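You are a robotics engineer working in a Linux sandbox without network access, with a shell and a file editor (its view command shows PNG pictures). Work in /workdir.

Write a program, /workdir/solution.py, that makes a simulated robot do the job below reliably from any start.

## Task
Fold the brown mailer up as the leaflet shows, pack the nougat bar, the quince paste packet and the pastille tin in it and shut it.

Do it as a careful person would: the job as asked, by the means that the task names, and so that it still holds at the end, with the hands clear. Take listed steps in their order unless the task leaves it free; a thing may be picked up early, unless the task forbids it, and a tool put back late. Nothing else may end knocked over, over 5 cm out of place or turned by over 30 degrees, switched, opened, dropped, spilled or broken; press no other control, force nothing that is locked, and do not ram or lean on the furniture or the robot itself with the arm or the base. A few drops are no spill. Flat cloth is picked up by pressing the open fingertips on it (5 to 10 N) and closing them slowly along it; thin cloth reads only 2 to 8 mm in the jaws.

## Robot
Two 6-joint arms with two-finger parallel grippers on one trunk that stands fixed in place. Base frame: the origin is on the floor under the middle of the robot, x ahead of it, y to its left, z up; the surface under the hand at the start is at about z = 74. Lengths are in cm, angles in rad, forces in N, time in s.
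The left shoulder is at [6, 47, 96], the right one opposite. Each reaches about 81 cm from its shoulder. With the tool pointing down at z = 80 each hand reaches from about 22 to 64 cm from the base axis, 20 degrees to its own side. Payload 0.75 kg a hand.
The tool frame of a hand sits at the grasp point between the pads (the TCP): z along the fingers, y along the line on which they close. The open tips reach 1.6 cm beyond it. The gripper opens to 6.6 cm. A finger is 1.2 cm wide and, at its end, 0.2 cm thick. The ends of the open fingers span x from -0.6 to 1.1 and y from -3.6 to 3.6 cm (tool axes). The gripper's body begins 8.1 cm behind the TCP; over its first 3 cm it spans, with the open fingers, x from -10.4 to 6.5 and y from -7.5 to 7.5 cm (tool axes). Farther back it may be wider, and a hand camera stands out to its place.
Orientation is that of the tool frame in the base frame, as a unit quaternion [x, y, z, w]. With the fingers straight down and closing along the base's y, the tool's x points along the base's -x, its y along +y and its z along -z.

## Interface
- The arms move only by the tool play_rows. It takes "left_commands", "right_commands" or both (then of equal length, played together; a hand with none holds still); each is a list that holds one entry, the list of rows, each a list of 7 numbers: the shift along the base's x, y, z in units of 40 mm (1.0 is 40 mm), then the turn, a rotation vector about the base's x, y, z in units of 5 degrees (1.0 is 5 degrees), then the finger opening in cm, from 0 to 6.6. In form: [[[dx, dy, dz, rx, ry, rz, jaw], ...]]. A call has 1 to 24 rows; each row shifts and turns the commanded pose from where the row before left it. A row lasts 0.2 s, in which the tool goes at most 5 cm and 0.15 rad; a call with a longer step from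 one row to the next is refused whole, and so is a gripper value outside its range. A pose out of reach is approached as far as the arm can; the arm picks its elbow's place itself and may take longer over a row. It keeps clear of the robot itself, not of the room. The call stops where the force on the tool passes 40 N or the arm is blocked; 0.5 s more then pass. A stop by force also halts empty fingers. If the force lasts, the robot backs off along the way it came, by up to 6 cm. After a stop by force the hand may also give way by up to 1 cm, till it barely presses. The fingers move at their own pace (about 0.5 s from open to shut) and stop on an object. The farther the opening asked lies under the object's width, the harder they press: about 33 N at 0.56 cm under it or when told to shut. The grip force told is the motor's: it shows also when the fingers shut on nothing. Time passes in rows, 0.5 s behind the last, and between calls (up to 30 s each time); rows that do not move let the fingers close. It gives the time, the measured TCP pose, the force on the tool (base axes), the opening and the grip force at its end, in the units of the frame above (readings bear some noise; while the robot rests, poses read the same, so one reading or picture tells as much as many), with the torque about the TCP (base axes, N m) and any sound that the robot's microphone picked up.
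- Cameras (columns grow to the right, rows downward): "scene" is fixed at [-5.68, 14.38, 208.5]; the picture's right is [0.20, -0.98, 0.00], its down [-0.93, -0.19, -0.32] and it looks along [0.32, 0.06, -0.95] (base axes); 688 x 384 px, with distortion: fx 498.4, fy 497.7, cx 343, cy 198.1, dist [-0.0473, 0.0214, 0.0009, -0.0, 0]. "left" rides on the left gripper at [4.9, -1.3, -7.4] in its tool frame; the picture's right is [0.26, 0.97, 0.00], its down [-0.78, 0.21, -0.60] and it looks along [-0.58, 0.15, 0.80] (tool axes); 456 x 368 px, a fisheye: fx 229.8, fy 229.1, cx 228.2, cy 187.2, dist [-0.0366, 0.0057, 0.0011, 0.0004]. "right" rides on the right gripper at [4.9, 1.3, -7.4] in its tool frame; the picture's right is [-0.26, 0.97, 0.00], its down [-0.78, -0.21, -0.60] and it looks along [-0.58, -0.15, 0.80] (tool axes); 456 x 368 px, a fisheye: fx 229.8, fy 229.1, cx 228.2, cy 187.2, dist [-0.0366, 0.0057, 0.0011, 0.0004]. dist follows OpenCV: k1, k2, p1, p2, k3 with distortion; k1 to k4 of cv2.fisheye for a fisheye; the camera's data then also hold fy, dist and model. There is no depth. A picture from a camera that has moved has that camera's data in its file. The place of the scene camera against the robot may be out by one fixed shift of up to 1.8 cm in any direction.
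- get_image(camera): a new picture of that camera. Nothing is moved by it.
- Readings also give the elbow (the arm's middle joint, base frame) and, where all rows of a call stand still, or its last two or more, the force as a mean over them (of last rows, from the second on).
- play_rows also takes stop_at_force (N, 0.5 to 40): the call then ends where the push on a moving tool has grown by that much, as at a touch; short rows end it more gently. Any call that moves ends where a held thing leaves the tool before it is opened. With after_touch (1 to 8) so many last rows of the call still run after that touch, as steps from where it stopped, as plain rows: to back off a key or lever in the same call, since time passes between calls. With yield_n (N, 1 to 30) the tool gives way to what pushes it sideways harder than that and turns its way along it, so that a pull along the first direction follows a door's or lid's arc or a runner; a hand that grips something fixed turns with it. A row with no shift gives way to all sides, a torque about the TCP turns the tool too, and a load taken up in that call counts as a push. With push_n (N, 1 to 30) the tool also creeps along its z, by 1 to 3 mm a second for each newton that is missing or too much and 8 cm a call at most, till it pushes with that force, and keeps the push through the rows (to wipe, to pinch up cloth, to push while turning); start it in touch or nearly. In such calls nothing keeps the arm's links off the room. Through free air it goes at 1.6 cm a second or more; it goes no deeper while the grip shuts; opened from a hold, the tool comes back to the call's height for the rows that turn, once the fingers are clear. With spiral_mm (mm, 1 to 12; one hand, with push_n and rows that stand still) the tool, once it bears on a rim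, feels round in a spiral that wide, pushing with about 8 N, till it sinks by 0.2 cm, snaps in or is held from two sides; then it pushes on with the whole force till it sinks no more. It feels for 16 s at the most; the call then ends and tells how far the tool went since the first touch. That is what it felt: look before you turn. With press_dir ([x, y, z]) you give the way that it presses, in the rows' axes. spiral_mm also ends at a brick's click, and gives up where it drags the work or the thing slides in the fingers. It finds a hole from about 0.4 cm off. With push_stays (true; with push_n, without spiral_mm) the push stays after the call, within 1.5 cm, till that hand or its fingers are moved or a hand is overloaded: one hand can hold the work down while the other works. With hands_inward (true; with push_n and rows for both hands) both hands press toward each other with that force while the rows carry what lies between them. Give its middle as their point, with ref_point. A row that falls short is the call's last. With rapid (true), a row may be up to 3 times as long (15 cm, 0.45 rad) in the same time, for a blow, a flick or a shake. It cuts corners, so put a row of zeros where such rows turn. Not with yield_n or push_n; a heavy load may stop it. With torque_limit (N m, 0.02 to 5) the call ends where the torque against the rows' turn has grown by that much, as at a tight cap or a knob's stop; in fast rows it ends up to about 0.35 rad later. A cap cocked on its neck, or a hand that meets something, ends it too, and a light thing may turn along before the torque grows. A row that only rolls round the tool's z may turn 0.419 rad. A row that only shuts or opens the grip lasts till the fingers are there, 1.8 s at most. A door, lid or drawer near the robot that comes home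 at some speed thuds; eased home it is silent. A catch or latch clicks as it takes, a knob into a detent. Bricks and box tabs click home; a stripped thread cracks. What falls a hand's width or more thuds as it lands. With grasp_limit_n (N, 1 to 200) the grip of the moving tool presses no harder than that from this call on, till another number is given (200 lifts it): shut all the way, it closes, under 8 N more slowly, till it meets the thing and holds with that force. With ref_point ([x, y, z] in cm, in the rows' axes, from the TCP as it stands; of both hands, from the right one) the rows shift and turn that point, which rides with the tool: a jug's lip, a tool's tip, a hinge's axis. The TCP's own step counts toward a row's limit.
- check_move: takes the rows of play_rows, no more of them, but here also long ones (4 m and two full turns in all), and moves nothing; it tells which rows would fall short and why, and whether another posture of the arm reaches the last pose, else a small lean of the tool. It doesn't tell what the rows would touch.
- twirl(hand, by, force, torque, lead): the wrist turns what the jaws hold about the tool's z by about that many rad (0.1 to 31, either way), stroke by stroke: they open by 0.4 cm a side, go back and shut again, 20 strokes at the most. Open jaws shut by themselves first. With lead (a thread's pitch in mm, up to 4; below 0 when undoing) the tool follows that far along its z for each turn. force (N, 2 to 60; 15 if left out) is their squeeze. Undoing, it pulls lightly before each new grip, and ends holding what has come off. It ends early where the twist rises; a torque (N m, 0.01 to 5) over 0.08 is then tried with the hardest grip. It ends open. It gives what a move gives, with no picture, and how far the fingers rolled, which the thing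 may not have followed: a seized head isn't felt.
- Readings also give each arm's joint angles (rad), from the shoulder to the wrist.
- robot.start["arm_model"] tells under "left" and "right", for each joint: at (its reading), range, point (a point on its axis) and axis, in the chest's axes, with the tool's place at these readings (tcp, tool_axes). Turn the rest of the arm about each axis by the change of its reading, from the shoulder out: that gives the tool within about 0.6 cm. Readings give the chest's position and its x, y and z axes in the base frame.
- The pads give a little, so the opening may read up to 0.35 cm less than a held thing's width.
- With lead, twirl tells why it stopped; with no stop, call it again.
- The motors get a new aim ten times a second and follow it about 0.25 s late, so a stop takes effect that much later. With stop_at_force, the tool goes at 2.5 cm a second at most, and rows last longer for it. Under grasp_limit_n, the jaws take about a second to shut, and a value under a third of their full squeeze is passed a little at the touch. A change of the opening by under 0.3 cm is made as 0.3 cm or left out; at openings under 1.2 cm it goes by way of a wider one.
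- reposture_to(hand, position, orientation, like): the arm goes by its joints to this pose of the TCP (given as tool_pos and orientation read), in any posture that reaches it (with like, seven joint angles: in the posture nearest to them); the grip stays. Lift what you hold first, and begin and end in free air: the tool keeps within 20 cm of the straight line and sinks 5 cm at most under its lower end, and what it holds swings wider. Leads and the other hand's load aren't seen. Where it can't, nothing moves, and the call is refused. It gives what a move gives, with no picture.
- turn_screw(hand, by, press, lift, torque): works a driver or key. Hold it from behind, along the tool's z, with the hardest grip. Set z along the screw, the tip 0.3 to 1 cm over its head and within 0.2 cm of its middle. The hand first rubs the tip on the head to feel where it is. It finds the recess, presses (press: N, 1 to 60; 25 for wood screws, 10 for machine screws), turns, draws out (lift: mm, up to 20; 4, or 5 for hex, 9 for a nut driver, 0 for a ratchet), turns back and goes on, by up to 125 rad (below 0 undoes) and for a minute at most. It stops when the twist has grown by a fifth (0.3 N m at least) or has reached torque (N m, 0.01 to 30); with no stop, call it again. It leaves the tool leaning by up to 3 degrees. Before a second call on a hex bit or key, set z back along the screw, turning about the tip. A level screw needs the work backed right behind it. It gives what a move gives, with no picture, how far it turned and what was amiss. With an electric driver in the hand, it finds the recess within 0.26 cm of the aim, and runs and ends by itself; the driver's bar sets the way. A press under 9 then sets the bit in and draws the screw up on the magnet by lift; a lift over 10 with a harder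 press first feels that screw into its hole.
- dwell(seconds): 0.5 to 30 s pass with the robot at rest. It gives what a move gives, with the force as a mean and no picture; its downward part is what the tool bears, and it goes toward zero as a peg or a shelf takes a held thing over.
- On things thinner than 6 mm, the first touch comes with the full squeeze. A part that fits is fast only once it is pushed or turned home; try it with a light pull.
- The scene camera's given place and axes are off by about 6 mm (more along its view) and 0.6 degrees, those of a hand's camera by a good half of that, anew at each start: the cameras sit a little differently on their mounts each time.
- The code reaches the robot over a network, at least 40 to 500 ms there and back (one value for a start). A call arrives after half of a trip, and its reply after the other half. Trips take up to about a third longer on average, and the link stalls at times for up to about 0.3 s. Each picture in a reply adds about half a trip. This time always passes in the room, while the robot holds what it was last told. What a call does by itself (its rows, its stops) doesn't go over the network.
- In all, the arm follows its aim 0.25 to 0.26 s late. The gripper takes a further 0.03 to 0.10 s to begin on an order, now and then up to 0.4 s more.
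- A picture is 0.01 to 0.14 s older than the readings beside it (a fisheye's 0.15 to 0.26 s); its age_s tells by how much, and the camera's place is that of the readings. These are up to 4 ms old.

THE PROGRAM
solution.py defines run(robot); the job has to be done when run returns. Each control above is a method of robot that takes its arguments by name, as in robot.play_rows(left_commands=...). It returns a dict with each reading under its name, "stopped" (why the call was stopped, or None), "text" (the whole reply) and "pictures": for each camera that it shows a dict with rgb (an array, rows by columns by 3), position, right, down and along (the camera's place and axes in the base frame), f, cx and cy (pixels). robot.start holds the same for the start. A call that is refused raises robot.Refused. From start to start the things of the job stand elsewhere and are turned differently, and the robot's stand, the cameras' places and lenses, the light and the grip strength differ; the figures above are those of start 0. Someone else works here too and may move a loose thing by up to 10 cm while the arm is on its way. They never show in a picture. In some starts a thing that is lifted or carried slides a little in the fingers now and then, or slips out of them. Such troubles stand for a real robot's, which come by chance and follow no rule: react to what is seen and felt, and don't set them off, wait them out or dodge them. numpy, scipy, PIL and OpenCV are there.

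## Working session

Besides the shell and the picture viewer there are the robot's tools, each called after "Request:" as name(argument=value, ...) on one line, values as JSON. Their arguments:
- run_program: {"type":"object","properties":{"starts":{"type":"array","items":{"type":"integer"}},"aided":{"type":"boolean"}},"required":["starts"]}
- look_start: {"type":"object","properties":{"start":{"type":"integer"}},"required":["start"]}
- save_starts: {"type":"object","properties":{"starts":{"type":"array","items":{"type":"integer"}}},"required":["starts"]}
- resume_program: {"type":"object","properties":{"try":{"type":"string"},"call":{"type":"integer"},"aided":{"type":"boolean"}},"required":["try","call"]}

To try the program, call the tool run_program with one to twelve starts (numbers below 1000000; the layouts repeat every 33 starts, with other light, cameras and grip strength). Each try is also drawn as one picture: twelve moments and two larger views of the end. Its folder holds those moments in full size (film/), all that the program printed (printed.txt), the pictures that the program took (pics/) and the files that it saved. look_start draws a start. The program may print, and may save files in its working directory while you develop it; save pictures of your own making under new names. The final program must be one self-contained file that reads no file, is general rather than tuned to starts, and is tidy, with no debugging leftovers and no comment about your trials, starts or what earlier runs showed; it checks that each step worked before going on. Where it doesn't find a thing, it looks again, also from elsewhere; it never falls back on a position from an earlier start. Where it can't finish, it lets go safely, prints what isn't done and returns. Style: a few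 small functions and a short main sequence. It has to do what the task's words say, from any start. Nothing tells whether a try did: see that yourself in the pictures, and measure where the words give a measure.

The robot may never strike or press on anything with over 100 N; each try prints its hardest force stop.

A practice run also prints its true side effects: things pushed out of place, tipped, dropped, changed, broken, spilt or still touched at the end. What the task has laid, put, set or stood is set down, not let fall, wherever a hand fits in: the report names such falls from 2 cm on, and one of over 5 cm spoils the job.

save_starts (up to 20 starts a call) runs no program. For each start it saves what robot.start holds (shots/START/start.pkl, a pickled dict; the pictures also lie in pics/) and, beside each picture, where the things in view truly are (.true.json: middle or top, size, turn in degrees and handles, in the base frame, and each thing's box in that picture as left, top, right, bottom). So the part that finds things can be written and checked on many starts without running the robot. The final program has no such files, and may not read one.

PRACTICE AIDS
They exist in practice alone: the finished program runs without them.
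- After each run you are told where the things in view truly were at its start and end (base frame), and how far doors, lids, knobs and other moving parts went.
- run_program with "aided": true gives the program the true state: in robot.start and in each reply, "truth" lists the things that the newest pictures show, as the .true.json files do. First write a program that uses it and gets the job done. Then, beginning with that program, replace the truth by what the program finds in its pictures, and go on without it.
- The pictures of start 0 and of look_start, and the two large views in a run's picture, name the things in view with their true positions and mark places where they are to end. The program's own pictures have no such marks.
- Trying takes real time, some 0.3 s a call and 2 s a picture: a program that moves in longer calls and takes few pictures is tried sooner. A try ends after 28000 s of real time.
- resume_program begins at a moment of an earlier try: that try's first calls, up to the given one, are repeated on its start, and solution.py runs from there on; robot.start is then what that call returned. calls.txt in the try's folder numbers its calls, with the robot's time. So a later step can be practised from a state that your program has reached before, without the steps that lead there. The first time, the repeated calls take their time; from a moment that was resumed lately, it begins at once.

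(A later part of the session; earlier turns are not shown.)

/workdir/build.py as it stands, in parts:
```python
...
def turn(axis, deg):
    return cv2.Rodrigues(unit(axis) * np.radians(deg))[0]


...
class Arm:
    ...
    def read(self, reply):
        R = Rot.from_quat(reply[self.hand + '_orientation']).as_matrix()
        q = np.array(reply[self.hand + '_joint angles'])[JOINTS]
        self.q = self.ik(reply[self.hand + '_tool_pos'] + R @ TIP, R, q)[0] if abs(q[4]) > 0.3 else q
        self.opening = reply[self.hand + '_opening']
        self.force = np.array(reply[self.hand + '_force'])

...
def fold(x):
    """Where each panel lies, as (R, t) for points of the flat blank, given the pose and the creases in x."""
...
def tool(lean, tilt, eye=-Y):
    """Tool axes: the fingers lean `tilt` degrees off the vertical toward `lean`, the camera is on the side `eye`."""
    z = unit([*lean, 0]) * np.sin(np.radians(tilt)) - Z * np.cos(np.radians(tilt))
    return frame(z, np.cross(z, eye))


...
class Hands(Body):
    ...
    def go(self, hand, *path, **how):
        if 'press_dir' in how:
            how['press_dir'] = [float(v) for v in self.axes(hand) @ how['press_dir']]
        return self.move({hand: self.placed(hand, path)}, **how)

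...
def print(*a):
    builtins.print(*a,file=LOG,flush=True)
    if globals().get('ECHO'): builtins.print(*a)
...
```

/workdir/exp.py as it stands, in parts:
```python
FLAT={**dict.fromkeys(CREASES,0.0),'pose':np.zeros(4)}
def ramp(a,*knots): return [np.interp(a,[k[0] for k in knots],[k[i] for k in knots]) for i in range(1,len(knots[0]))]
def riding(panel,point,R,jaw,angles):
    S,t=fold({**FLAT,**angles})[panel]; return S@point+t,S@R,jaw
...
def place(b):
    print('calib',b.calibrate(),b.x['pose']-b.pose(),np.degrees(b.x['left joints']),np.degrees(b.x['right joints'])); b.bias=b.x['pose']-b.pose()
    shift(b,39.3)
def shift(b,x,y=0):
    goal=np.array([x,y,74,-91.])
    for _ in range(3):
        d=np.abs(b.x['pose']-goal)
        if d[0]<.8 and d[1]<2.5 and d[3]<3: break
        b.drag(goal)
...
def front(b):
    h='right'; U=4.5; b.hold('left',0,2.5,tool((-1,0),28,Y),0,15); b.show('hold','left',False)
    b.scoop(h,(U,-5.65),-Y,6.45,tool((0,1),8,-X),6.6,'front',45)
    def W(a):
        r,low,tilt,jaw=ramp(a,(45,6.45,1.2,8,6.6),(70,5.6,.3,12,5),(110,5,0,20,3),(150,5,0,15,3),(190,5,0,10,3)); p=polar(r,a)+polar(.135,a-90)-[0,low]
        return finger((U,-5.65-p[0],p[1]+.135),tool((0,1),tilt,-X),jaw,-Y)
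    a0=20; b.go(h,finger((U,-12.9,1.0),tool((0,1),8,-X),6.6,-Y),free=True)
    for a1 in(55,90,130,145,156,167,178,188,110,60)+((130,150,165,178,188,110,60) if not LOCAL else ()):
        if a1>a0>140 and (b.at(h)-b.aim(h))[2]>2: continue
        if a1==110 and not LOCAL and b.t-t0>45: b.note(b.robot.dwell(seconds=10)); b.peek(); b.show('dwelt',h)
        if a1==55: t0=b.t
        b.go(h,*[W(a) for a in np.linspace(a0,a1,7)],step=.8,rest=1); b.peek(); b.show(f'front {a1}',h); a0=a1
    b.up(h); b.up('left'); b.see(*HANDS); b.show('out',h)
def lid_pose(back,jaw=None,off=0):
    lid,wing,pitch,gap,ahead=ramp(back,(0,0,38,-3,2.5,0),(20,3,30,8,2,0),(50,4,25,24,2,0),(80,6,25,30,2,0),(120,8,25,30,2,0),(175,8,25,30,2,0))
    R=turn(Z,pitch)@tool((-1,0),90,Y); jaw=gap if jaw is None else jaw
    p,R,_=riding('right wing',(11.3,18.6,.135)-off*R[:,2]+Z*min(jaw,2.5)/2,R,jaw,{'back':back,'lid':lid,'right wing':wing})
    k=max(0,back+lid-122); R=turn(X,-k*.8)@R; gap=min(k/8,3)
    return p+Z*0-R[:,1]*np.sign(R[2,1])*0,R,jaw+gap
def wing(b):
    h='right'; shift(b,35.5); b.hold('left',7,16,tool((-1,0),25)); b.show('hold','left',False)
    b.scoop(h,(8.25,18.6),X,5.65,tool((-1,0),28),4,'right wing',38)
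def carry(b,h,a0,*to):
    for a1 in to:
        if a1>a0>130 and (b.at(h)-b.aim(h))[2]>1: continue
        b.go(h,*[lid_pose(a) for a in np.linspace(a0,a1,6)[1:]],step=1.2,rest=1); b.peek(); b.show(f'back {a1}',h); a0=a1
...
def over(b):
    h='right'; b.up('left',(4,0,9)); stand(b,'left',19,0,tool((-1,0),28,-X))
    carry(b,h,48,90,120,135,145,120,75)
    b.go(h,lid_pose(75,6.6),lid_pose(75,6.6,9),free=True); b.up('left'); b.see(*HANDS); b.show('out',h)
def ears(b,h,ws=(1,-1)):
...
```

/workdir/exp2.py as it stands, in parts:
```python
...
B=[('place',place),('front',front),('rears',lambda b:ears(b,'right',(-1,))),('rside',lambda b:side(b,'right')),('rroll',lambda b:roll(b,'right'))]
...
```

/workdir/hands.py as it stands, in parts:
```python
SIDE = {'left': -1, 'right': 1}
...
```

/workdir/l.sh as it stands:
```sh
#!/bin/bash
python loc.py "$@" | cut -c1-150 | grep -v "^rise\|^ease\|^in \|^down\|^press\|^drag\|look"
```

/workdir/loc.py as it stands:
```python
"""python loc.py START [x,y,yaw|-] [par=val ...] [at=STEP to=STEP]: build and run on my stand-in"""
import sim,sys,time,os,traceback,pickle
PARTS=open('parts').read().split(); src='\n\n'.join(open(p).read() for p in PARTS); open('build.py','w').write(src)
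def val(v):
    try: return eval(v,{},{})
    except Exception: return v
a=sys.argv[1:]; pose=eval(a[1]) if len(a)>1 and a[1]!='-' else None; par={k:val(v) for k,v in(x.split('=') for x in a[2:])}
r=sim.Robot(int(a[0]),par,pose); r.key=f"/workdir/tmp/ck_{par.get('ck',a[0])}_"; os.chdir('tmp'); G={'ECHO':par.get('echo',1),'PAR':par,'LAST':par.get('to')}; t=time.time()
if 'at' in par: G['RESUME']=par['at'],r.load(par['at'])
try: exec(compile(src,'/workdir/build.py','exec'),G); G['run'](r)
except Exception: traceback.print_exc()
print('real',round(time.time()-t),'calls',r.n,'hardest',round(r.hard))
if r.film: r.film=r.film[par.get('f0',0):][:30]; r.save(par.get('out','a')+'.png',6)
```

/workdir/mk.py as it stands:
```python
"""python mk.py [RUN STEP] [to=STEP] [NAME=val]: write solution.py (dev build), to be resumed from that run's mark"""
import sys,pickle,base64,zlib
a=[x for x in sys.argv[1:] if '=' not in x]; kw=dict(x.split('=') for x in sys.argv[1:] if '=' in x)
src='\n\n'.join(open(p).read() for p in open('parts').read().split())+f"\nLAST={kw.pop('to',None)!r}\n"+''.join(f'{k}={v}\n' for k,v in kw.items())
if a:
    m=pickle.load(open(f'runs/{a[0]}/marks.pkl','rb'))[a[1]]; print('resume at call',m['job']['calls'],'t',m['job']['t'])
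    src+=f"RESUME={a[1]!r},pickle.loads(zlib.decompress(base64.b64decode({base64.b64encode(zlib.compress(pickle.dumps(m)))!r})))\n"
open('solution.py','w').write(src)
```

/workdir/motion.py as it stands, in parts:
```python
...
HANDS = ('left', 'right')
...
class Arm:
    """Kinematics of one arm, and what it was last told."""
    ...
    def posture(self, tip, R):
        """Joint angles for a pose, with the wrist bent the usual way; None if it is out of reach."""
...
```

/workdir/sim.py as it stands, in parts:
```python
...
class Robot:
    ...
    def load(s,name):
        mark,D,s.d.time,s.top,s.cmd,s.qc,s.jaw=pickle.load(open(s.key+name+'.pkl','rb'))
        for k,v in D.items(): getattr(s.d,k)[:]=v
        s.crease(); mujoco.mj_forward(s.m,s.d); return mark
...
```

```bash
cd /workdir && cat > /tmp/ed.py <<'EOF'
s=open('exp.py').read()
a=s.index('def lid_pose'); z=s.index('def wing(b')
new='''def lid_pose(back,jaw=None,off=0):
    lid,wing,rise,pitch,gap=ramp(back,(0,0,38,38,-3,2.5),(20,3,30,30,8,2),(50,4,25,25,24,2),(80,6,25,20,30,3),(110,8,25,0,30,5),(145,8,25,-20,30,6.6),(175,8,25,-35,30,6.6))
    R=turn(Z,pitch)@tool((-1,0),90,Y); jaw=gap if jaw is None else jaw; A={'back':back,'lid':lid}
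    p=riding('right wing',np.array([11.3,18.6,.135]),R,0,{**A,'right wing':wing})[0]; S=fold({**FLAT,**A,'right wing':rise})['right wing'][0]; R=S@R
    return p-off*R[:,2]+S[:,2]*min(jaw,gap)/2,R,jaw
'''
s=s[:a]+new+s[z:]
s=s.replace("carry(b,h,48,90,120,135,145,120,75)","carry(b,h,48,90,120,135,145,155,165,120,75)")
open('exp.py','w').write(s)
EOF
python /tmp/ed.py;  time ./l.sh 6 - at=over to=rroll
```

```text
== over call 116 t 195.7
hold l [18.8  0.1  0.6] e [-0.2  0.1  0. ] F [  7. -11.  24.] box[ 0.4 -0.5  1.4]t1 F=78 B=47 lid=2 Rw=22
   pressed level -0.01 z 0.556 F [  7.13 -11.21  24.4 ] T 
back 90 r [10.6  2.  12.8] e [0.  0.1 0.1] F [-4. 12. -8.] box[ 0.5 -0.4  1.9] F=78 B=85 lid=8 Rw=28
back 120 r [11.3 -4.6  8.6] e [-0.   0.1  0.2] F [ 1.  4. 13.] box[ 0.5 -0.4  2. ] F=78 B=115 lid=8 Rw=30
   !! call 9: force in row 4
STOP force in row 4
back 135 r [11.3 -6.1  7.7] e [0. 0. 0.] F [-2. -2. -4.] box[ 0.5 -0.5  2. ] F=68 B=121 lid=9 Rfe=-2 Rw=32
back 145 r [11.5 -6.7  4.8] e [-0.6  0.7  1.9] F [ 5.  4. 30.] box[ 0.5 -0.5  2. ] F=40 B=133 lid=7 Rfe=-4 Rw=32
back 120 r [11.3 -4.6  8.7] e [0.  0.1 0.3] F [ -1.  -3. -12.] box[ 1.2 -0.5  4.1] F=67 B=111 lid=5 Rw=30
back 75 r [10.5  5.8 13.5] e [-0.   0.   0.3] F [  5. -11.   7.] box[ 1.2 -0.5  4.3] F=67 B=71 Rw=22
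out r [17.9  6.3 18.3] e [-0.  -0.   0.3] F [-8. 10. -7.] box[0. 0. 0.] F=68 B=69 Rw=22
== rears call 134 t 232.1
ear 60 r [10.4  2.1  2.4] e [-0.7 -0.7  0.2] F [ -3.  10. -10.] box[ 0.  -0.1 -0.9] F=68 B=84 Rbe=74 Rw=21
ear 110 r [7.5 1.4 2.4] e [-0.6 -0.8  0.2] F [ 9. -5.  9.] box[ 0.  -0.1 -0.9] F=68 B=83 Rbe=111 Rw=21
   !! call 27: right d405 touches right wing
ear 150 r [5.5 2.5 2.3] e [-0.6 -1.   0.1] F [11. -7.  9.] box[ 0.  -0.1 -1. ] F=68 B=73 Rbe=138 Rw=31
out r [18.3  1.3  6.3] e [-0.8 -0.7  0.3] F [ -7.   7. -11.] box[ 0.1 -0.   0. ] F=68 B=69 Rbe=75 Rw=22
ear 60 r [10.4 -2.3  2.6] e [-0.7  0.4  0.4] F [ 8. -7. 10.] box[-0.2 -0.3  1.7] F=83 B=68 Rfe=69 Rbe=75 Rw=21
ear 110 r [ 7.5 -1.8  2.6] e [-0.6  0.4  0.4] F [10. -6. 10.] box[-0.2 -0.3  1.7] F=84 B=68 Rfe=110 Rbe=75 Rw=21
   !! call 35: right d405 touches right wing
ear 150 r [ 5.5 -3.   2.5] e [-0.5  0.5  0.3] F [12. -4. 10.] box[-0.2 -0.3  1.6] F=82 B=67 Rfe=143 Rbe=75 Rw=31
   !! call 36: right d405 touches right wing
out r [18.7 -1.5  6.5] e [-0.7  0.7  0.5] F [ -7.   6. -12.] box[ 0.1 -0.   0. ] F=81 B=66 Rfe=78 Rbe=75 Rw=22
== rside call 154 t 278.5
off r [22.5  0.1  3.3] e [ 0.1  0.  -0. ] F [-2. -2. 11.] box[0.2 0.  0. ] F=81 B=66 Ri=3 Rfe=78 Rbe=75 Rw=21
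off r [22.4  0.2  3.4] e [0.1 0.1 0. ] F [-2. -2. 11.] box[ 0.1 -0.  -0.1] F=81 B=66 Ro=4 Rt=26 Ri=3 Rfe=78 Rbe=75 Rw=21
== rroll call 183 t 322.7
roll r [19.5  0.   1.6] e [ 0.1  0.  -0.1] F [ 7. -5. 12.] box[ 0.1 -0.  -0.1] F=80 B=66 Ro=6 Rt=34 Ri=7 Rfe=78 Rbe=75 Rw=21
roll r [17.2  0.1  3.4] e [ 0.1  0.1 -0.2] F [ 8. -4. 14.] box[ 0.1 -0.  -0.1] F=80 B=66 Ro=19 Rt=48 Ri=12 Rfe=78 Rbe=75 Rw=21
roll r [13.4  0.1  5.3] e [ 0.   0.1 -0. ] F [ 8. -4. 14.] box[ 0.1 -0.  -0.1] F=80 B=66 Ro=47 Rt=62 Ri=12 Rfe=78 Rbe=75 Rw=21
roll r [10.8  0.1  6.2] e [-0.   0.1  0.1] F [ 4.  0. -8.] box[ 0.1 -0.  -0.1] F=78 B=65 Ro=67 Rt=60 Ri=11 Rfe=82 Rbe=78 Rw=21
roll r [8.7 0.  6.6] e [ 0.  0. -0.] F [ 3.  2. -9.] box[ 0.1 -0.  -0.1] F=77 B=64 Ro=88 Rt=50 Ri=9 Rfe=89 Rbe=93 Rw=21
   !! call 74: right d405 touches right wing
roll r [7.2 0.  6.2] e [-0.4  0.   0.6] F [18. -7. 11.] box[ 0.1 -0.  -0.1] F=75 B=58 lid=-6 Ro=97 Rt=60 Ri=17 Rfe=114 Rbe=114 Rw=51
   !! call 75: right d405 touches right wing
roll r [6.4 0.1 5.7] e [-1.3  0.1  1.8] F [21. -9. 19.] box[ 0.1 -0.  -0.2] F=72 B=60 Ro=101 Rt=44 Ri=46 Rfe=124 Rbe=121 Rw=39
roll r [6.2 0.1 5.5] e [-2.1  0.1  2.6] F [16. -8. 25.] box[ 0.1 -0.  -0.2] F=64 B=64 Ro=107 Rt=20 Ri=78 Rfe=125 Rbe=126 Rw=39
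   !! call 77: hands near
roll r [6.3 0.2 5.7] e [-2.4  0.2  3.1] F [15. -8. 29.] box[ 0.1 -0.  -0.2] F=65 B=65 Ro=106 Rt=21 Ri=78 Rfe=125 Rbe=125 Rw=39
   !! call 78: hands near
pinch r [6.4 0.2 5.8] e [-2.4  0.2  3.2] F [-1. -1. 32.] box[ 0.1 -0.1 -0.2] F=65 B=65 Ro=107 Rt=23 Ri=76 Rfe=126 Rbe=126 Rw=39
opening 2.65
open r [6.7 0.3 5.7] e [-2.1  0.3  3.1] F [ 3. -1. 31.] box[ 0.1 -0.1 -0.2] F=66 B=66 Ro=106 Rt=36 Ri=61 Rfe=127 Rbe=127 Rw=39
out r [ 9.  -0.3 11. ] e [ 0.2 -0.3 -0.6] F [-1.  2. -6.] box[ 0.1 -0.1 -0.2] F=67 B=60 Ro=58 Rt=35 Ri=43 Rfe=78 Rbe=75 Rw=39
== end call 199 t 349.1
time 349.1
real 40 calls 83 hardest 50
real	0m42.261s
user	0m40.541s
sys	0m0.223s
```

```bash
cd /workdir && cat > /tmp/ed.py <<'EOF'
s=open('exp.py').read()
a=s.index('def lid_pose'); z=s.index('def wing(b')
new='''def lid_pose(back,jaw=None,off=0):
    u,v,lid,wing,rise,pitch,gap=ramp(back,(0,11.3,18.6,0,38,38,-3,2.5),(20,11.3,18.6,3,30,30,8,2),(50,10.6,17.5,4,25,25,24,2),(85,10,15.8,5,25,15,30,2),(115,10,15.5,5,25,0,30,2),(145,10,15.2,5,22,-12,30,2),(175,10,15.2,-10,20,-20,30,2))
    R=turn(Z,pitch)@tool((-1,0),90,Y); jaw=gap if jaw is None else jaw; A={'back':back,'lid':lid}
    p=riding('right wing',np.array([u,v,0]),R,0,{**A,'right wing':wing})[0]; S=fold({**FLAT,**A,'right wing':rise})['right wing'][0]; R=S@R
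    return p-off*R[:,2]+S[:,2]*min(jaw,gap)/2,R,jaw
'''
s=s[:a]+new+s[z:]
s=s.replace("b.go(h,lid_pose(75,6.6),lid_pose(75,6.6,9),free=True)","b.go(h,lid_pose(75,3),lid_pose(75,3,9),free=True)")
open('exp.py','w').write(s)
EOF
python /tmp/ed.py;  time ./l.sh 6 - at=back to=rroll
```

```text
== back call 99 t 160.3
hold l [ 5.2 -1.9  0.6] e [-0.3  0.1  0. ] F [ 14. -10.  22.] box[ 0.3 -0.  -1.3] F=79 Rw=21
under r [10.8 18.6  2.2] e [0. 0. 0.] F [  7. -14.   8.] box[-0.  -0.2  0. ] F=79 Rw=21
under r [10.1 18.6  2.7] e [ 0.2  0.  -0.2] F [ 3.  1. -6.] box[-0.  -0.2 -0.1] F=79 Rw=34
back 30 r [10.5 15.4  8.4] e [ 0.2  0.2 -0.1] F [-2. 14. -7.] box[-0.  -0.2 -0.3] F=79 B=26 lid=7 Rw=31
back 60 r [10.2 10.  11.1] e [0.2 0.5 0.2] F [-1. 15. -6.] box[-0.  -0.2 -0.3] F=79 B=52 lid=10 Rw=40
back 85 r [ 9.8  5.  10.6] e [0.1 0.4 0.4] F [-1. 12. -7.] box[-0.  -0.2 -0.3] F=79 B=74 lid=10 Rw=52
back 48 r [10.1 11.9 10.2] e [ 0.1 -0.  -0.2] F [  4. -13.   6.] box[-0.1 -0.2 -0.4] F=79 B=48 lid=2 Rw=29
== over call 116 t 195.5
hold l [18.8  0.1  0.6] e [-0.2  0.1  0. ] F [  7. -11.  24.] box[ 0.6 -0.7  1.8]t2 F=78 B=42 Lo=2 Rw=28
   pressed level -0.01 z 0.556 F [  7.07 -10.86  24.07] T 
back 90 r [ 9.8  4.  10.3] e [0.1 0.3 0.2] F [-2. 12. -7.] box[ 0.6 -0.7  2. ] F=78 B=77 lid=8 Rw=43
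back 120 r [ 9.9 -0.6  7.8] e [-0.   0.2  0.3] F [ 2.  4. 12.] box[ 0.7 -0.7  2. ] F=78 B=106 lid=8 Rw=43
back 135 r [10.  -2.2  5.8] e [-0.   0.2  0.3] F [ 1.  4. 12.] box[ 0.7 -0.7  2. ] F=78 B=121 lid=8 Rw=43
back 145 r [10.1 -3.   4.3] e [-0.   0.1  0.3] F [ 0.  4. 12.] box[ 0.7 -0.7  2. ] F=78 B=131 lid=8 Rw=43
   !! call 28: right rail touches table
back 155 r [10.1 -3.4  3.3] e [-0.1  0.2  0.5] F [ 1.  4. 17.] box[ 0.7 -0.7  2. ] F=67 B=139 lid=7 Rfe=-3 Rw=43
   !! call 29: force in row 2
STOP force in row 2
back 165 r [10.  -3.4  3.5] e [0. 0. 0.] F [-0. -1. -0.] box[ 0.7 -0.7  2.1] F=67 B=138 lid=5 Rw=47
   !! call 30: right rail touches table
back 120 r [10.1 -0.8  7.6] e [0.1 0.  0. ] F [ -0.  -3. -11.] box[ 1.  -0.6  3.2]t1 F=68 B=107 lid=3 Rw=40
back 75 r [ 9.8  6.4 10.8] e [ 0.  -0.1  0. ] F [  4. -11.   8.] box[ 1.  -0.7  3.2] F=68 B=72 Rw=28
out r [17.7  6.7 15.4] e [ 0.  -0.1  0. ] F [-7.  9. -8.] box[0. 0. 0.] F=68 B=72 Rw=28
== rears call 136 t 234.3
ear 60 r [10.5  2.3  2.4] e [-0.6 -0.4  0.2] F [ -3.  11. -10.] box[ 0.   0.  -0.8] F=68 B=86 Rbe=73 Rw=28
   !! call 45: right rail touches right wing
ear 110 r [7.5 1.6 2.4] e [-0.6 -0.5  0.2] F [11. -6. 10.] box[ 0.   0.  -0.8] F=68 B=76 Rbe=111 Rw=64
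ear 150 r [5.5 2.8 2.3] e [-0.5 -0.7  0.1] F [11. -7.  9.] box[-0.1  0.  -0.8] F=68 B=69 Rbe=140 Rw=86
out r [18.3  1.5  6.2] e [-0.7 -0.5  0.2] F [ -6.   7. -11.] box[ 0.1 -0.   0. ] F=68 B=72 Rbe=76 Rw=47
ear 60 r [10.4 -2.3  2.6] e [-0.7  0.4  0.4] F [ 8. -7. 10.] box[-0.2 -0.3  1.9] F=83 B=71 Rfe=69 Rbe=76 Rw=47
ear 110 r [ 7.5 -1.7  2.6] e [-0.6  0.4  0.4] F [10. -6. 10.] box[-0.2 -0.3  1.9] F=83 B=71 Rfe=108 Rbe=76 Rw=47
ear 150 r [ 5.4 -3.   2.6] e [-0.6  0.5  0.4] F [10. -4. 10.] box[-0.2 -0.3  1.9] F=79 B=71 Rfe=142 Rbe=76 Rw=47
out r [18.8 -1.5  6.5] e [-0.6  0.7  0.5] F [ -7.   6. -12.] box[ 0.2  0.  -0. ] F=79 B=71 Rfe=77 Rbe=76 Rw=46
== rside call 156 t 280.3
off r [22.4  0.2  3.3] e [ 0.  0. -0.] F [-2. -2. 10.] box[ 0.1 -0.  -0. ] F=79 B=70 Ri=2 Rfe=77 Rbe=76 Rw=46
off r [22.3  0.2  3.4] e [-0.   0.   0.1] F [-1. -2. 10.] box[ 0.2  0.  -0.1] F=79 B=70 Ro=4 Rt=27 Ri=3 Rfe=77 Rbe=76 Rw=46
== rroll call 186 t 326.3
roll r [19.5  0.   1.6] e [ 0.1  0.  -0.1] F [ 7. -5. 12.] box[ 0.2 -0.1 -0.1] F=79 B=70 Ro=6 Rt=35 Ri=7 Rfe=77 Rbe=76 Rw=46
roll r [17.2 -0.   3.5] e [ 0.1 -0.  -0.1] F [ 8. -5. 13.] box[ 0.2 -0.1 -0.1] F=79 B=70 Ro=19 Rt=48 Ri=11 Rfe=77 Rbe=76 Rw=46
roll r [13.4  0.   5.4] e [0.  0.  0.1] F [ 8. -5. 13.] box[ 0.1 -0.1 -0.1] F=79 B=70 Ro=47 Rt=61 Ri=11 Rfe=77 Rbe=76 Rw=46
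roll r [10.8  0.   6.3] e [-0.   0.   0.1] F [ 4.  0. -8.] box[ 0.1 -0.1 -0.1] F=76 B=69 Ro=66 Rt=59 Ri=11 Rfe=82 Rbe=79 Rw=46
roll r [8.7 0.  6.6] e [ 0.  0. -0.] F [ 3.  1. -8.] box[ 0.1 -0.1 -0.1] F=76 B=68 Ro=87 Rt=52 Ri=8 Rfe=88 Rbe=91 Rw=46
   !! call 94: right d405 touches right wing
roll r [7.6 0.  5.8] e [0.  0.  0.2] F [16. -8.  9.] box[ 0.1 -0.1 -0.1] F=73 B=70 lid=-5 Ro=97 Rt=50 Ri=36 Rfe=114 Rbe=114 Rw=75
roll r [7.3 0.5 5.3] e [-0.4  0.5  1.5] F [ 25. -10.  19.] box[-0.1 -0.2 -1.7] F=72 B=69 lid=-3 Ro=97 Rt=37 Ri=73 Rfe=110 Rbe=109 Rw=94
   !! call 96: right d405 touches right wing
roll r [7.6 0.7 4.9] e [-0.7  0.7  2. ] F [ 26. -12.  23.] box[-0.1 -0.3 -2.1] F=71 B=69 lid=-7 Ro=93 Rt=30 Ri=100 Rfe=97 Rbe=97 Rw=125
   !! call 97: force in row 1
STOP force in row 1
roll r [8.  0.7 5. ] e [0. 0. 0.] F [-3.  2.  2.] box[-0.1 -0.3 -2.2] F=72 B=69 lid=-10 Ro=89 Rt=36 Ri=100 Rfe=89 Rbe=89 Rw=126
pinch r [8.1 0.7 5.1] e [0.1 0.  0.1] F [-2.  2.  4.] box[-0.2 -0.3 -2.2] F=73 B=71 lid=-12 Ro=89 Rt=39 Ri=100 Rfe=89 Rbe=89 Rw=125
opening 2.4
   !! call 99: right d405 touches right wing
open r [7.8 0.8 5.2] e [-0.3  0.1  0.2] F [-0.  1.  3.] box[-0.2 -0.3 -3. ] F=73 B=71 lid=-12 Ro=88 Rt=39 Ri=85 Rfe=89 Rbe=89 Rw=120
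out r [ 8.   0.7 14. ] e [ 0.  0. -0.] F [-1.  2. -6.] box[-0.1 -0.3 -7.9] F=73 B=70 Ro=53 Rt=35 Ri=55 Rfe=77 Rbe=76 Rw=70
== end call 202 t 352.7
time 352.7
real 53 calls 103 hardest 41
real	0m54.343s
user	0m52.627s
sys	0m0.192s
```

```bash
cd /workdir && sed -i 's/carry(b,h,48,90,120,135,145,155,165,120,75)/carry(b,h,48,90,120,135,145,155,120,75)/' exp.py && python mk.py to=rears ROCK=1 STOPS=5
```

```text
(no output)
```

Request:
run_program(starts=[6,26], aided=true)

```text
start 6: the program ran to its end; ended at 110 s after 79 calls; force stops 0; side effects: treat box is still touched; picture: runs/017_start6/film.png
truly, at the start (base frame, cm): brown mailer middle [34.0, 12.4, 74.1], turned -94.0 degrees; nougat bar middle [26.1, 46.5, 74.8], turned 12.0 degrees; brown mailer inside top [34.4, 12.4, 74.3], turned -94.0 degrees; quince paste packet middle [24.4, -17.4, 74.8], turned -137.0 degrees; pastille tin middle [40.6, 44.3, 74.8], turned 46.0 degrees; brown mailer right outer wall middle [33.2, -0.1, 74.1], turned to -0.0 degrees (shut 90.0, open 0.0); brown mailer right front ear middle [24.5, 1.5, 74.1], turned to -0.0 degrees (shut 90.0, open 0.0); brown mailer right wall top middle [33.0, -3.7, 74.1], turned to 0.0 degrees (shut 90.0, open 0.0); brown mailer right inner wall middle [32.7, -7.2, 74.1], turned to 0.0 degrees (shut 90.0, open 0.0); brown mailer front wall middle [25.1, 13.0, 74.1], turned to 0.0 degrees (shut 90.0, open 0.0); brown mailer right back ear middle [42.0, 0.4, 74.1], turned to 0.0 degrees (shut 90.0, open 0.0); brown mailer back wall middle [42.9, 11.9, 74.1], turned to -0.0 degrees (shut 90.0, open 0.0); brown mailer left inner wall middle [35.3, 32.1, 74.1], turned to 0.0 degrees (shut 90.0, open 0.0);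 brown mailer right lid wing middle [51.0, 0.7, 74.1], turned to 0.0 degrees (shut 90.0, open 0.0); brown mailer left front ear middle [26.0, 24.5, 74.1], turned to -0.0 degrees (shut 90.0, open 0.0); brown mailer left outer wall middle [34.8, 25.0, 74.1], turned to -0.0 degrees (shut 90.0, open 0.0)
truly, at the end (base frame, cm): brown mailer middle [41.8, -0.6, 74.1], turned -82.0 degrees; nougat bar middle [26.1, 46.5, 74.8], turned 12.0 degrees; brown mailer inside top [42.1, -0.6, 74.3], turned -82.0 degrees; quince paste packet middle [24.4, -17.4, 74.8], turned -137.0 degrees; pastille tin middle [40.6, 44.3, 74.8], turned 46.0 degrees; brown mailer front wall middle [33.0, -1.8, 74.2], turned to 0.0 degrees (shut 90.0, open 0.0); brown mailer back wall middle [50.6, 0.6, 74.2], turned to 0.0 degrees (shut 90.0, open 0.0); brown mailer right front ear middle [34.6, -13.2, 74.2], turned to 0.0 degrees (shut 90.0, open 0.0); brown mailer left outer wall middle [40.1, 11.9, 74.2], turned to 0.1 degrees (shut 90.0, open 0.0); brown mailer left back ear middle [48.9, 11.9, 74.2], turned to 0.1 degrees (shut 90.0, open 0.0); brown mailer right outer wall middle [43.4, -13.1, 74.2], turned to 0.0 degrees (shut 90.0, open 0.0); brown mailer right back ear middle [52.0, -10.8, 74.2], turned to 0.0 degrees (shut 90.0, open 0.0); brown mailer left front ear middle [31.5, 9.6, 74.2], turned to 0.0 degrees (shut 90.0, open 0.0); brown mailer left wall top middle [39.6, 15.4, 74.2], turned to 0.1 degrees (shut 90.0, open 0.0); brown mailer lid middle [59.2, 1.7, 74.2], turned to -0.0 degrees (shut 90.0, open 0.0); brown mailer right wall top middle [43.9, -16.7, 74.2], turned to 0.1 degrees (shut 90.0, open 0.0)
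truly, parts that move: brown mailer right outer wall turns from 90 (shut) to 0 (open) degrees: -0 at the start, -0 to -0 on the way, 0 at the end; brown mailer right front ear turns from 90 (shut) to 0 (open) degrees: -0 at the start, -0 to -0 on the way, 0 at the end; brown mailer right wall top turns from 90 (shut) to 0 (open) degrees: 0 at the start, 0 to 0.1 on the way, 0.1 at the end; brown mailer right inner wall turns from 90 (shut) to 0 (open) degrees: 0 at the start, 0 to 0 on the way, -0 at the end; brown mailer front wall turns from 90 (shut) to 0 (open) degrees: 0 at the start, 0 to 10.1 on the way, 0 at the end; brown mailer right back ear turns from 90 (shut) to 0 (open) degrees: 0 at the start, 0 to 0 on the way, 0 at the end; brown mailer back wall turns from 90 (shut) to 0 (open) degrees: -0 at the start, -0 to -0 on the way, 0 at the end; brown mailer left inner wall turns from 90 (shut) to 0 (open) degrees: 0 at the start, 0 to 0 on the way, 0 at the end

start 26: the program ran to its end; ended at 94 s after 70 calls; force stops 0; side effects: treat box is still touched; picture: runs/017_start26/film.png
truly, at the start (base frame, cm): brown mailer middle [35.4, 8.8, 74.1], turned -106.0 degrees; nougat bar middle [24.3, 36.8, 74.8], turned -24.0 degrees; brown mailer inside top [35.8, 8.7, 74.3], turned -106.0 degrees; quince paste packet middle [24.2, -23.4, 74.8], turned -14.0 degrees; pastille tin middle [45.0, 44.9, 74.8], turned -174.0 degrees; brown mailer right outer wall middle [31.8, -3.3, 74.1], turned to -0.0 degrees (shut 90.0, open 0.0); brown mailer right back ear middle [40.6, -4.7, 74.1], turned to 0.0 degrees (shut 90.0, open 0.0); brown mailer right wall top middle [30.8, -6.7, 74.1], turned to 0.0 degrees (shut 90.0,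 open 0.0); brown mailer right inner wall middle [29.8, -10.1, 74.1], turned to 0.0 degrees (shut 90.0, open 0.0); brown mailer left inner wall middle [41.0, 27.7, 74.1], turned to 0.0 degrees (shut 90.0, open 0.0); brown mailer right front ear middle [23.7, 0.2, 74.1], turned to -0.0 degrees (shut 90.0, open 0.0); brown mailer back wall middle [43.9, 6.3, 74.1], turned to -0.0 degrees (shut 90.0, open 0.0); brown mailer right lid wing middle [49.3, -6.4, 74.1], turned to 0.0 degrees (shut 90.0, open 0.0); brown mailer left wall top middle [40.0, 24.3, 74.1], turned to 0.0 degrees (shut 90.0, open 0.0); brown mailer left front ear middle [30.2, 22.3, 74.1], turned to -0.0 degrees (shut 90.0, open 0.0); brown mailer left outer wall middle [38.9, 20.9, 74.1], turned to -0.0 degrees (shut 90.0, open 0.0)
truly, at the end (base frame, cm): brown mailer middle [41.3, 1.4, 74.1], turned -87.0 degrees; nougat bar middle [24.3, 36.8, 74.8], turned -24.0 degrees; brown mailer inside top [41.7, 1.5, 74.3], turned -87.0 degrees; quince paste packet middle [24.2, -23.4, 74.8], turned -14.0 degrees; pastille tin middle [45.0, 44.9, 74.8], turned -174.0 degrees; brown mailer front wall middle [32.4, 1.0, 74.1], turned to 0.0 degrees (shut 90.0, open 0.0); brown mailer back wall middle [50.2, 1.9, 74.2], turned to 0.0 degrees (shut 90.0, open 0.0); brown mailer right front ear middle [33.1, -10.5, 74.2], turned to 0.0 degrees (shut 90.0, open 0.0); brown mailer left outer wall middle [40.7, 14.0, 74.2], turned to 0.0 degrees (shut 90.0, open 0.0); brown mailer left back ear middle [49.5, 13.4, 74.2], turned to 0.1 degrees (shut 90.0, open 0.0); brown mailer right outer wall middle [41.9, -11.1, 74.2], turned to 0.0 degrees (shut 90.0, open 0.0); brown mailer right back ear middle [50.6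, -9.6, 74.2], turned to 0.0 degrees (shut 90.0, open 0.0); brown mailer left front ear middle [32.0, 12.5, 74.2], turned to 0.0 degrees (shut 90.0, open 0.0); brown mailer left wall top middle [40.5, 17.6, 74.2], turned to 0.1 degrees (shut 90.0, open 0.0); brown mailer lid middle [58.9, 2.3, 74.2], turned to -0.0 degrees (shut 90.0, open 0.0); brown mailer right wall top middle [42.1, -14.7, 74.2], turned to 0.2 degrees (shut 90.0, open 0.0)
truly, parts that move: brown mailer right outer wall turns from 90 (shut) to 0 (open) degrees: -0 at the start, -0 to -0 on the way, 0 at the end; brown mailer right back ear turns from 90 (shut) to 0 (open) degrees: 0 at the start, 0 to 0 on the way, 0 at the end; brown mailer right wall top turns from 90 (shut) to 0 (open) degrees: 0 at the start, 0 to 0.2 on the way, 0.2 at the end; brown mailer right inner wall turns from 90 (shut) to 0 (open) degrees: 0 at the start, 0 to 0 on the way, 0 at the end; brown mailer left inner wall turns from 90 (shut) to 0 (open) degrees: 0 at the start, 0 to 0 on the way, -0 at the end; brown mailer right front ear turns from 90 (shut) to 0 (open) degrees: -0 at the start, -0 to -0 on the way, 0 at the end; brown mailer back wall turns from 90 (shut) to 0 (open) degrees: -0 at the start, -0 to -0 on the way, 0 at the end; brown mailer right lid wing turns from 90 (shut) to 0 (open) degrees: 0 at the start, 0 to 0 on the way, 0 at the end
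```

```bash
cd /workdir; for s in 6 26; do cut -c1-170 runs/017_start$s/log.txt; done
```

```text
== place call 0 t 0
calib 1129 [ 0.15  0.05  0.   -0.04] [ 1.57  0.18  0.2  -3.93 -1.82  3.01] [-0.62  0.3  -0.7   0.78  1.71 -0.55]
press l [13.7  0.6  0.5] e [-0.3  0.6  0. ] F [-0.  1.  5.] box[-0.3 -0.3  0. ] 
dragged l [13.9  0.2  0.3] e [-0.1  0.2  0. ] F [ 8. -7.  7.] box[ 0.3 -2.4 -4. ] 
dragged r [12.4  0.4  0.5] e [-1.6  0.4  0. ] F [-13.   6.   7.] box[ 0.3 -2.4 -4. ] 
  look 654 [ 0.02 -0.03 -0.31]
press l [13.8  0.   0.3] e [-0.2  0.   0. ] F [ 7. -7.  9.] box[-0.1 -0.1 -0.3] 
dragged l [14.   0.1  0.4] e [-0.   0.1  0. ] F [ 6. -8.  7.] box[-0.2 -0.7 -2. ] 
dragged r [13.3  0.4  0.5] e [-0.7  0.4  0. ] F [-8.  6.  5.] box[-0.2 -0.7 -2. ] 
  look 633 [-0.02 -0.08 -0.24]
== front call 30 t 38.9
hold l [-0.7  3.   0.3] e [-0.7  0.5  0. ] F [10. -9. 16.] box[-0.6  0.7 -0.2] 
  look 306 [-0.16 -0.04 -0.16]
down r [ 4.6 -9.2  0.6] e [0.1 0.1 0. ] F [11. -7.  5.] box[-0.2 -0.  -0.2] 
in r [ 4.4 -9.   0.6] e [-0.1 -0.5  0.1] F [ 16. -13.   9.] box[-0.2 -0.  -0.2] 
ease r [ 4.7 -8.3  1.2] e [ 0.2  0.  -1.3] F [ 10. -11.  -3.] box[-0.6  0.1 -2.2] F=5
rise r [ 5.1 -6.8  2.1] e [ 0.6 -0.  -1.9] F [ 4. -2. -4.] box[-1.   0.1 -3.2] 
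rise r [ 4.7 -4.2  4.1] e [ 0.2  0.  -1.4] F [ 8. -6. -2.] box[-1.   0.1 -3.2] 
  look 322 [-0.12 -0.06 -0.88]
off r [  3.8 -10.9   3.5] e [-0.1  0.1  0.6] F [-3.  3.  4.] box[-0.1 -0.1 -0.9] 
  look 309 [-0.12 -0.07 -0.88]
down r [ 4.5 -9.2  0.6] e [-0.   0.1  0. ] F [10. -7.  8.] box[-0.1 -0.1 -0.9] 
in r [ 4.4 -9.1  0.6] e [-0.1 -0.6  0.1] F [ 18. -16.  14.] box[-0.1 -0.1 -0.9] 
ease r [ 4.5 -8.8  1. ] e [ 0.   0.  -1.5] F [ 10. -13.  -2.] box[-0.1 -0.1 -0.9] F=4
rise r [ 4.7 -8.3  1.7] e [ 0.2 -0.  -2.3] F [  7. -11.  -5.] box[-0.4 -0.1 -1.9] F=10
rise r [ 4.8 -5.5  3.5] e [ 0.3 -0.  -2. ] F [ 4. -5. -4.] box[-0.6 -0.1 -1.9] 
  look 311 [-0.13 -0.07 -0.31]
off r [  4.1 -10.7   2.9] e [-0.  -0.1 -0. ] F [-5.  3.  2.] box[-0.1 -0.1 -0.3] 
  look 319 [-0.14 -0.08 -0.33]
down r [ 4.3 -9.   0.8] e [-0.2  0.2  0. ] F [ 5. -4. -1.] box[-0.1 -0.1 -0.3] 
in r [ 4.2 -8.8  0.6] e [-0.3 -0.3 -0.1] F [ 15. -14.  11.] box[-0.1 -0.1 -0.3] 
ease r [ 4.4 -8.6  1.1] e [-0.1 -0.  -1.6] F [ 10. -14.  -0.] box[-0.2 -0.1 -1.3] F=4
rise r [ 4.6 -8.3  1.6] e [ 0.1  0.  -2.5] F [  7. -14.  -4.] box[-0.4  0.  -2.3] F=10
rise r [ 4.9 -6.   3.1] e [ 0.4 -0.  -2.6] F [ 3. -3. -6.] box[-0.7 -0.1 -3.3] 
  look 320 [-0.17 -0.12 -0.78]
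off r [  3.8 -10.7   2.8] e [-0.1  0.1 -0.1] F [-12.   9.  -5.] box[-0.2 -0.1 -0.8] 
FAILED scoop
time 109.0
== place call 0 t 0
calib 1178 [-0.12 -0.7  -0.   -1.02] [ 0.84  0.33 -0.73  0.51 -0.16 -1.35] [-0.46 -0.42  1.04 -1.45  1.68  2.57]
press l [14.1  0.   0.3] e [0.1 0.  0. ] F [ 1. -9.  7.] box[-0.1  0.   1. ] 
dragged l [14.3  0.3  0.4] e [0.3 0.3 0. ] F [ 9. -7.  9.] box[ 0.4 -2.1  3. ] 
dragged r [12.8 -0.3  0.3] e [-1.2 -0.3  0. ] F [  3. -12.  15.] box[ 0.4 -2.1  3. ] 
  look 646 [-0.1  -0.05 -0.11]
== front call 21 t 28.9
hold l [-0.6  3.2  0.3] e [-0.6  0.7  0. ] F [ 11. -10.  18.] box[-0.6  0.6 -0.1] 
  look 320 [-0.08 -0.1   0.39]
down r [ 4.5 -9.2  0.6] e [0.  0.1 0. ] F [-1. -0. 11.] box[-0.1 -0.1  0.4] 
in r [ 4.4 -9.   0.5] e [-0.1 -0.5  0.1] F [11. -7.  7.] box[-0.1 -0.1  0.4] 
ease r [ 4.6 -8.3  1.1] e [ 0.1 -0.  -1.4] F [ 6. -7. -2.] box[-0.6  0.1 -0.6] F=5
rise r [ 4.9 -6.4  2. ] e [ 0.4 -0.  -1.9] F [ 3. -3. -4.] box[-0.9  0.1 -1.6] 
  look 323 [-0.05 -0.06  0.24]
off r [  3.9 -10.9   3.1] e [-0.1  0.1  0.2] F [-12.   6.  -6.] box[-0.1 -0.1  0.2] 
  look 323 [-0.06 -0.05  0.19]
down r [ 4.5 -9.2  0.5] e [0.  0.1 0. ] F [13. -5.  7.] box[-0.1 -0.1  0.2] 
in r [ 4.4 -9.1  0.5] e [-0.1 -0.5  0.1] F [ 15. -12.  11.] box[-0.1 -0.1  0.2] 
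ease r [ 4.6 -8.6  1. ] e [ 0.1  0.  -1.5] F [ 8. -9. -1.] box[-0.3  0.   0.2] F=4
rise r [ 4.8 -8.1  1.7] e [ 0.3  0.  -2.2] F [ 6. -9. -4.] box[-0.6  0.  -0.8] F=10
rise r [ 4.7 -5.2  3.6] e [ 0.2  0.  -1.9] F [ 5. -4. -3.] box[-0.7  0.  -0.8] 
  look 327 [-0.11 -0.07  0.94]
off r [  4.  -10.7   3. ] e [-0.1 -0.   0. ] F [-6.  2.  1.] box[-0.1 -0.1  0.9] 
  look 325 [-0.14 -0.08  0.94]
down r [ 4.6 -9.2  0.5] e [0.1 0.  0. ] F [-0. -1. 12.] box[-0.1 -0.1  0.9] 
in r [ 4.4 -9.   0.5] e [-0.1 -0.4  0.1] F [ 14. -11.  10.] box[-0.1 -0.1  0.9] 
ease r [ 4.4 -8.8  1.1] e [-0.1  0.  -1.3] F [  8. -12.  -1.] box[-0.1 -0.1  0.9] F=6
rise r [ 4.6 -8.3  1.8] e [ 0.1  0.  -2.1] F [  8. -12.  -5.] box[-0.3 -0.1 -0.1] F=11
rise r [ 4.8 -5.7  3.5] e [ 0.3  0.  -2. ] F [ 3. -2. -4.] box[-0.4  0.  -1.1] 
  look 329 [-0.06 -0.03  0.35]
off r [  4.2 -10.4   3.3] e [-0.   0.1  0.4] F [-5.  4.  2.] box[-0.1 -0.   0.3] 
FAILED scoop
time 93.2
```

```bash
cd /workdir
sed -i "s/shift(b,39.3)/shift(b,43)/; s/tool((0,1),8,-X)/tool((0,1),23,-X)/g; s/(45,6.45,1.2,8,6.6),(70,5.6,.3,12,5),(110,5,0,20,3)/(45,6.45,1.2,23,6.6),(70,5.6,.3,23,5),(110,5,0,23,3)/" exp.py && ./l.sh 6 - to=front && python mk.py to=rears ROCK=1 STOPS=5
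```

```text
== place call 0 t 0
calib 1121 [0.04 0.26 0.   0.36] [ 0.09  0.13 -0.3   0.01  1.33  1.01] [ 0.43  0.93 -0.76  0.23  0.56 -0.86]
== front call 28 t 38.7
hold l [-0.4  2.6  0.4] e [-0.4  0.1  0. ] F [ 20. -18.  20.] box[-0.1  0.3 -0.1] 
FAILED the right hand cannot reach [33. -4. 81.]
time 51.1
real 17 calls 32 hardest 37
```

```bash
cd /workdir && cat > rq.py <<'EOF'
"""joint angles for a pose in the box frame: Q(hand,(u,v,z),R,box=(x,y,yaw))"""
import numpy as np,pickle
np.set_printoptions(suppress=True,precision=2,linewidth=200)
for f in('motion.py','vision.py','hands.py'): exec(open('/workdir/'+f).read())
st=pickle.load(open('/workdir/shots/6/start.pkl','rb')); ARM={h:Arm(st,h) for h in HANDS}
def Q(h,p,R,box=(38,0,-90),free=True):
    a=ARM[h]; B=turn(Z,box[2])*[SIDE[h],1,1]; keep=a.range.copy()
    if free: a.range[:]=[-9,9]
    q=a.posture(np.array([box[0],box[1],74])+B@p,B@R*[1,SIDE[h],1]); a.range[:]=keep
    return q
EOF
python - <<'EOF'
from rq import *
for t in(8,15,23,30):
  for pitch in (0,10):
    R=turn(Y,pitch)@tool((0,1),t,-X)
    print(t,pitch,Q('right',(4.5,-9.5,1),R,(43,0,-91)),Q('right',(4.5,-10,7),R,(43,0,-91)),'eye+X',Q('right',(4.5,-9.5,1),turn(Y,pitch)@tool((0,1),t,X),(43,0,-91)))
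EOF
```

```text
8 0 [ 1.05  0.74  1.46 -0.16  0.88  2.73] [ 1.06  0.62  1.45 -0.15  1.    2.72] eye+X [ 1.06  0.76  1.42 -0.16  0.9  -0.4 ]
8 10 [ 1.01  0.67  1.63 -0.05  0.62  2.65] [ 1.02  0.54  1.62 -0.05  0.76  2.65] eye+X [ 1.02  0.68  1.6  -0.05  0.64 -0.49]
15 0 [ 1.09  0.72  1.53 -0.33  0.8   2.9 ] [ 1.1   0.6   1.52 -0.3   0.93  2.86] eye+X [ 1.1   0.74  1.49 -0.32  0.82 -0.24]
15 10 [ 1.06  0.65  1.69 -0.29  0.54  2.9 ] [ 1.07  0.52  1.69 -0.24  0.68  2.85] eye+X [ 1.07  0.66  1.66 -0.29  0.57 -0.24]
23 0 [ 1.15  0.71  1.59 -0.55  0.75  3.13] [ 1.16  0.58  1.59 -0.49  0.87  3.05] eye+X [ 1.16  0.73  1.55 -0.54  0.78 -0.02]
23 10 [ 1.12  0.65  1.74 -0.63  0.51 -3.02] [ 1.13  0.51  1.74 -0.52  0.63  3.13] eye+X [ 1.13  0.66  1.71 -0.61  0.53  0.1 ]
30 0 [ 1.2   0.72  1.63 -0.76  0.75 -2.94] [ 1.21  0.58  1.64 -0.67  0.85 -3.05] eye+X [ 1.2   0.74  1.59 -0.74  0.77  0.18]
30 10 [ 1.17  0.66  1.77 -0.93  0.53 -2.7 ] [ 1.18  0.51  1.78 -0.77  0.63 -2.88] eye+X [ 1.18  0.67  1.74 -0.9   0.55  0.41]
```

```bash
cd /workdir && python - <<'EOF'
s=open('exp.py').read()
s=s.replace("def shift(b,x,y=0):\n    goal=np.array([x,y,74,-91.])","def shift(b,x,y=0,yaw=-91.):\n    goal=np.array([x,y,74,yaw])").replace("shift(b,43)","shift(b,43,0,-76)")
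open('exp.py','w').write(s)
EOF
./l.sh 6 - to=wing && python mk.py to=rears ROCK=1 STOPS=5
```

```text
== place call 0 t 0
calib 1121 [0.04 0.26 0.   0.36] [ 0.09  0.13 -0.3   0.01  1.33  1.01] [ 0.43  0.93 -0.76  0.23  0.56 -0.86]
== front call 19 t 28.5
hold l [-0.4  2.6  0.4] e [-0.4  0.1  0. ] F [ 21. -11.  20.] box[-0.1  0.4 -0.1] 
off r [  3.8 -10.8   3.8] e [-0.  0.  0.] F [2. 1. 8.] box[ 0.   0.  -0.2] F=21
front 55 r [ 4.6 -6.9  5.2] e [ 0.1 -0.4 -0.2] F [-2. -4. -6.] box[-0.1 -0.1 -0.4] F=48
   !! call 41: hands near
front 90 r [ 4.5 -4.1  6.1] e [ 0.  -0.2  0.1] F [  9. -15.   6.] box[-0.1 -0.1 -0.4] F=87
   !! call 42: hands near
front 130 r [ 4.5 -1.1  4.8] e [-0.   0.   0.3] F [ 10. -16.   7.] box[-0.1 -0.1 -0.4] F=126
front 145 r [ 4.5 -0.2  3.9] e [-0.   0.   0.4] F [ 11. -18.   7.] box[-0.1 -0.1 -0.4] F=140
front 156 r [4.4 0.2 3.4] e [-0.1 -0.1  0.7] F [ 13. -23.  12.] box[-0.2 -0.1 -0.5] F=146 Rfe=-6 Lfe=-6
   !! call 45: hands near
front 167 r [4.3 0.4 3.2] e [-0.2 -0.3  1.5] F [ 15. -30.  20.] box[-0.2 -0.1 -0.5] F=148 Rfe=-10 Lfe=-10
   !! call 46: force in row 1
STOP force in row 1
front 178 r [4.3 0.3 3.3] e [0. 0. 0.] F [-1.  2.  2.] box[-0.2 -0.1 -0.5] F=147 Rfe=-8 Lfe=-8
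   !! call 47: force in row 2
STOP force in row 2
front 188 r [4.2 0.7 3.4] e [0. 0. 0.] F [-1.  1.  1.] box[-0.6 -0.3 -1. ] F=146 Rfe=-7 Lfe=-7
   !! call 48: hands near
   !! call 48: force in row 2
STOP force in row 2
front 110 r [4.1 0.9 3.3] e [0. 0. 0.] F [-1.  1.  1.] box[-0.7 -0.4 -1.5] F=146 Rfe=-8 Lfe=-8
front 60 r [ 4.5 -6.1  5.6] e [ 0.   0.1 -0.1] F [-8. 12. -5.] box[-0.8 -0.4 -1.9] F=81
out r [ 4.4 -7.2 14.7] e [-0. -0.  0.] F [-0.  3. -6.] box[ 0.1 -0.  -0.2] F=81
== wing call 56 t 96.7
   !! call 57: hands near
hold l [ 6.6 16.4  0.4] e [-0.4  0.4  0. ] F [ 18. -26.  17.] box[-0.1  0.4  0.8] F=79
off r [13.4 18.8  3.4] e [-0.  0.  0.] F [-1. -1.  6.] box[ 0.  -0.1 -0.3] F=79 Rw=22
== back call 101 t 165.3
time 165.3
real 60 calls 101 hardest 42
```

```bash
cd /workdir && sed -i "s/if a1>a0>140 and (b.at(h)-b.aim(h))\[2\]>2: continue/if a1>a0>140 and (b.at(h)-b.aim(h))[2]>1.4: continue/; s/U=4.5; b.hold('left',0,2.5/U=5; b.hold('left',0.5,2.5/" exp.py && python mk.py to=rears ROCK=1 STOPS=5
```

```text
(no output)
```

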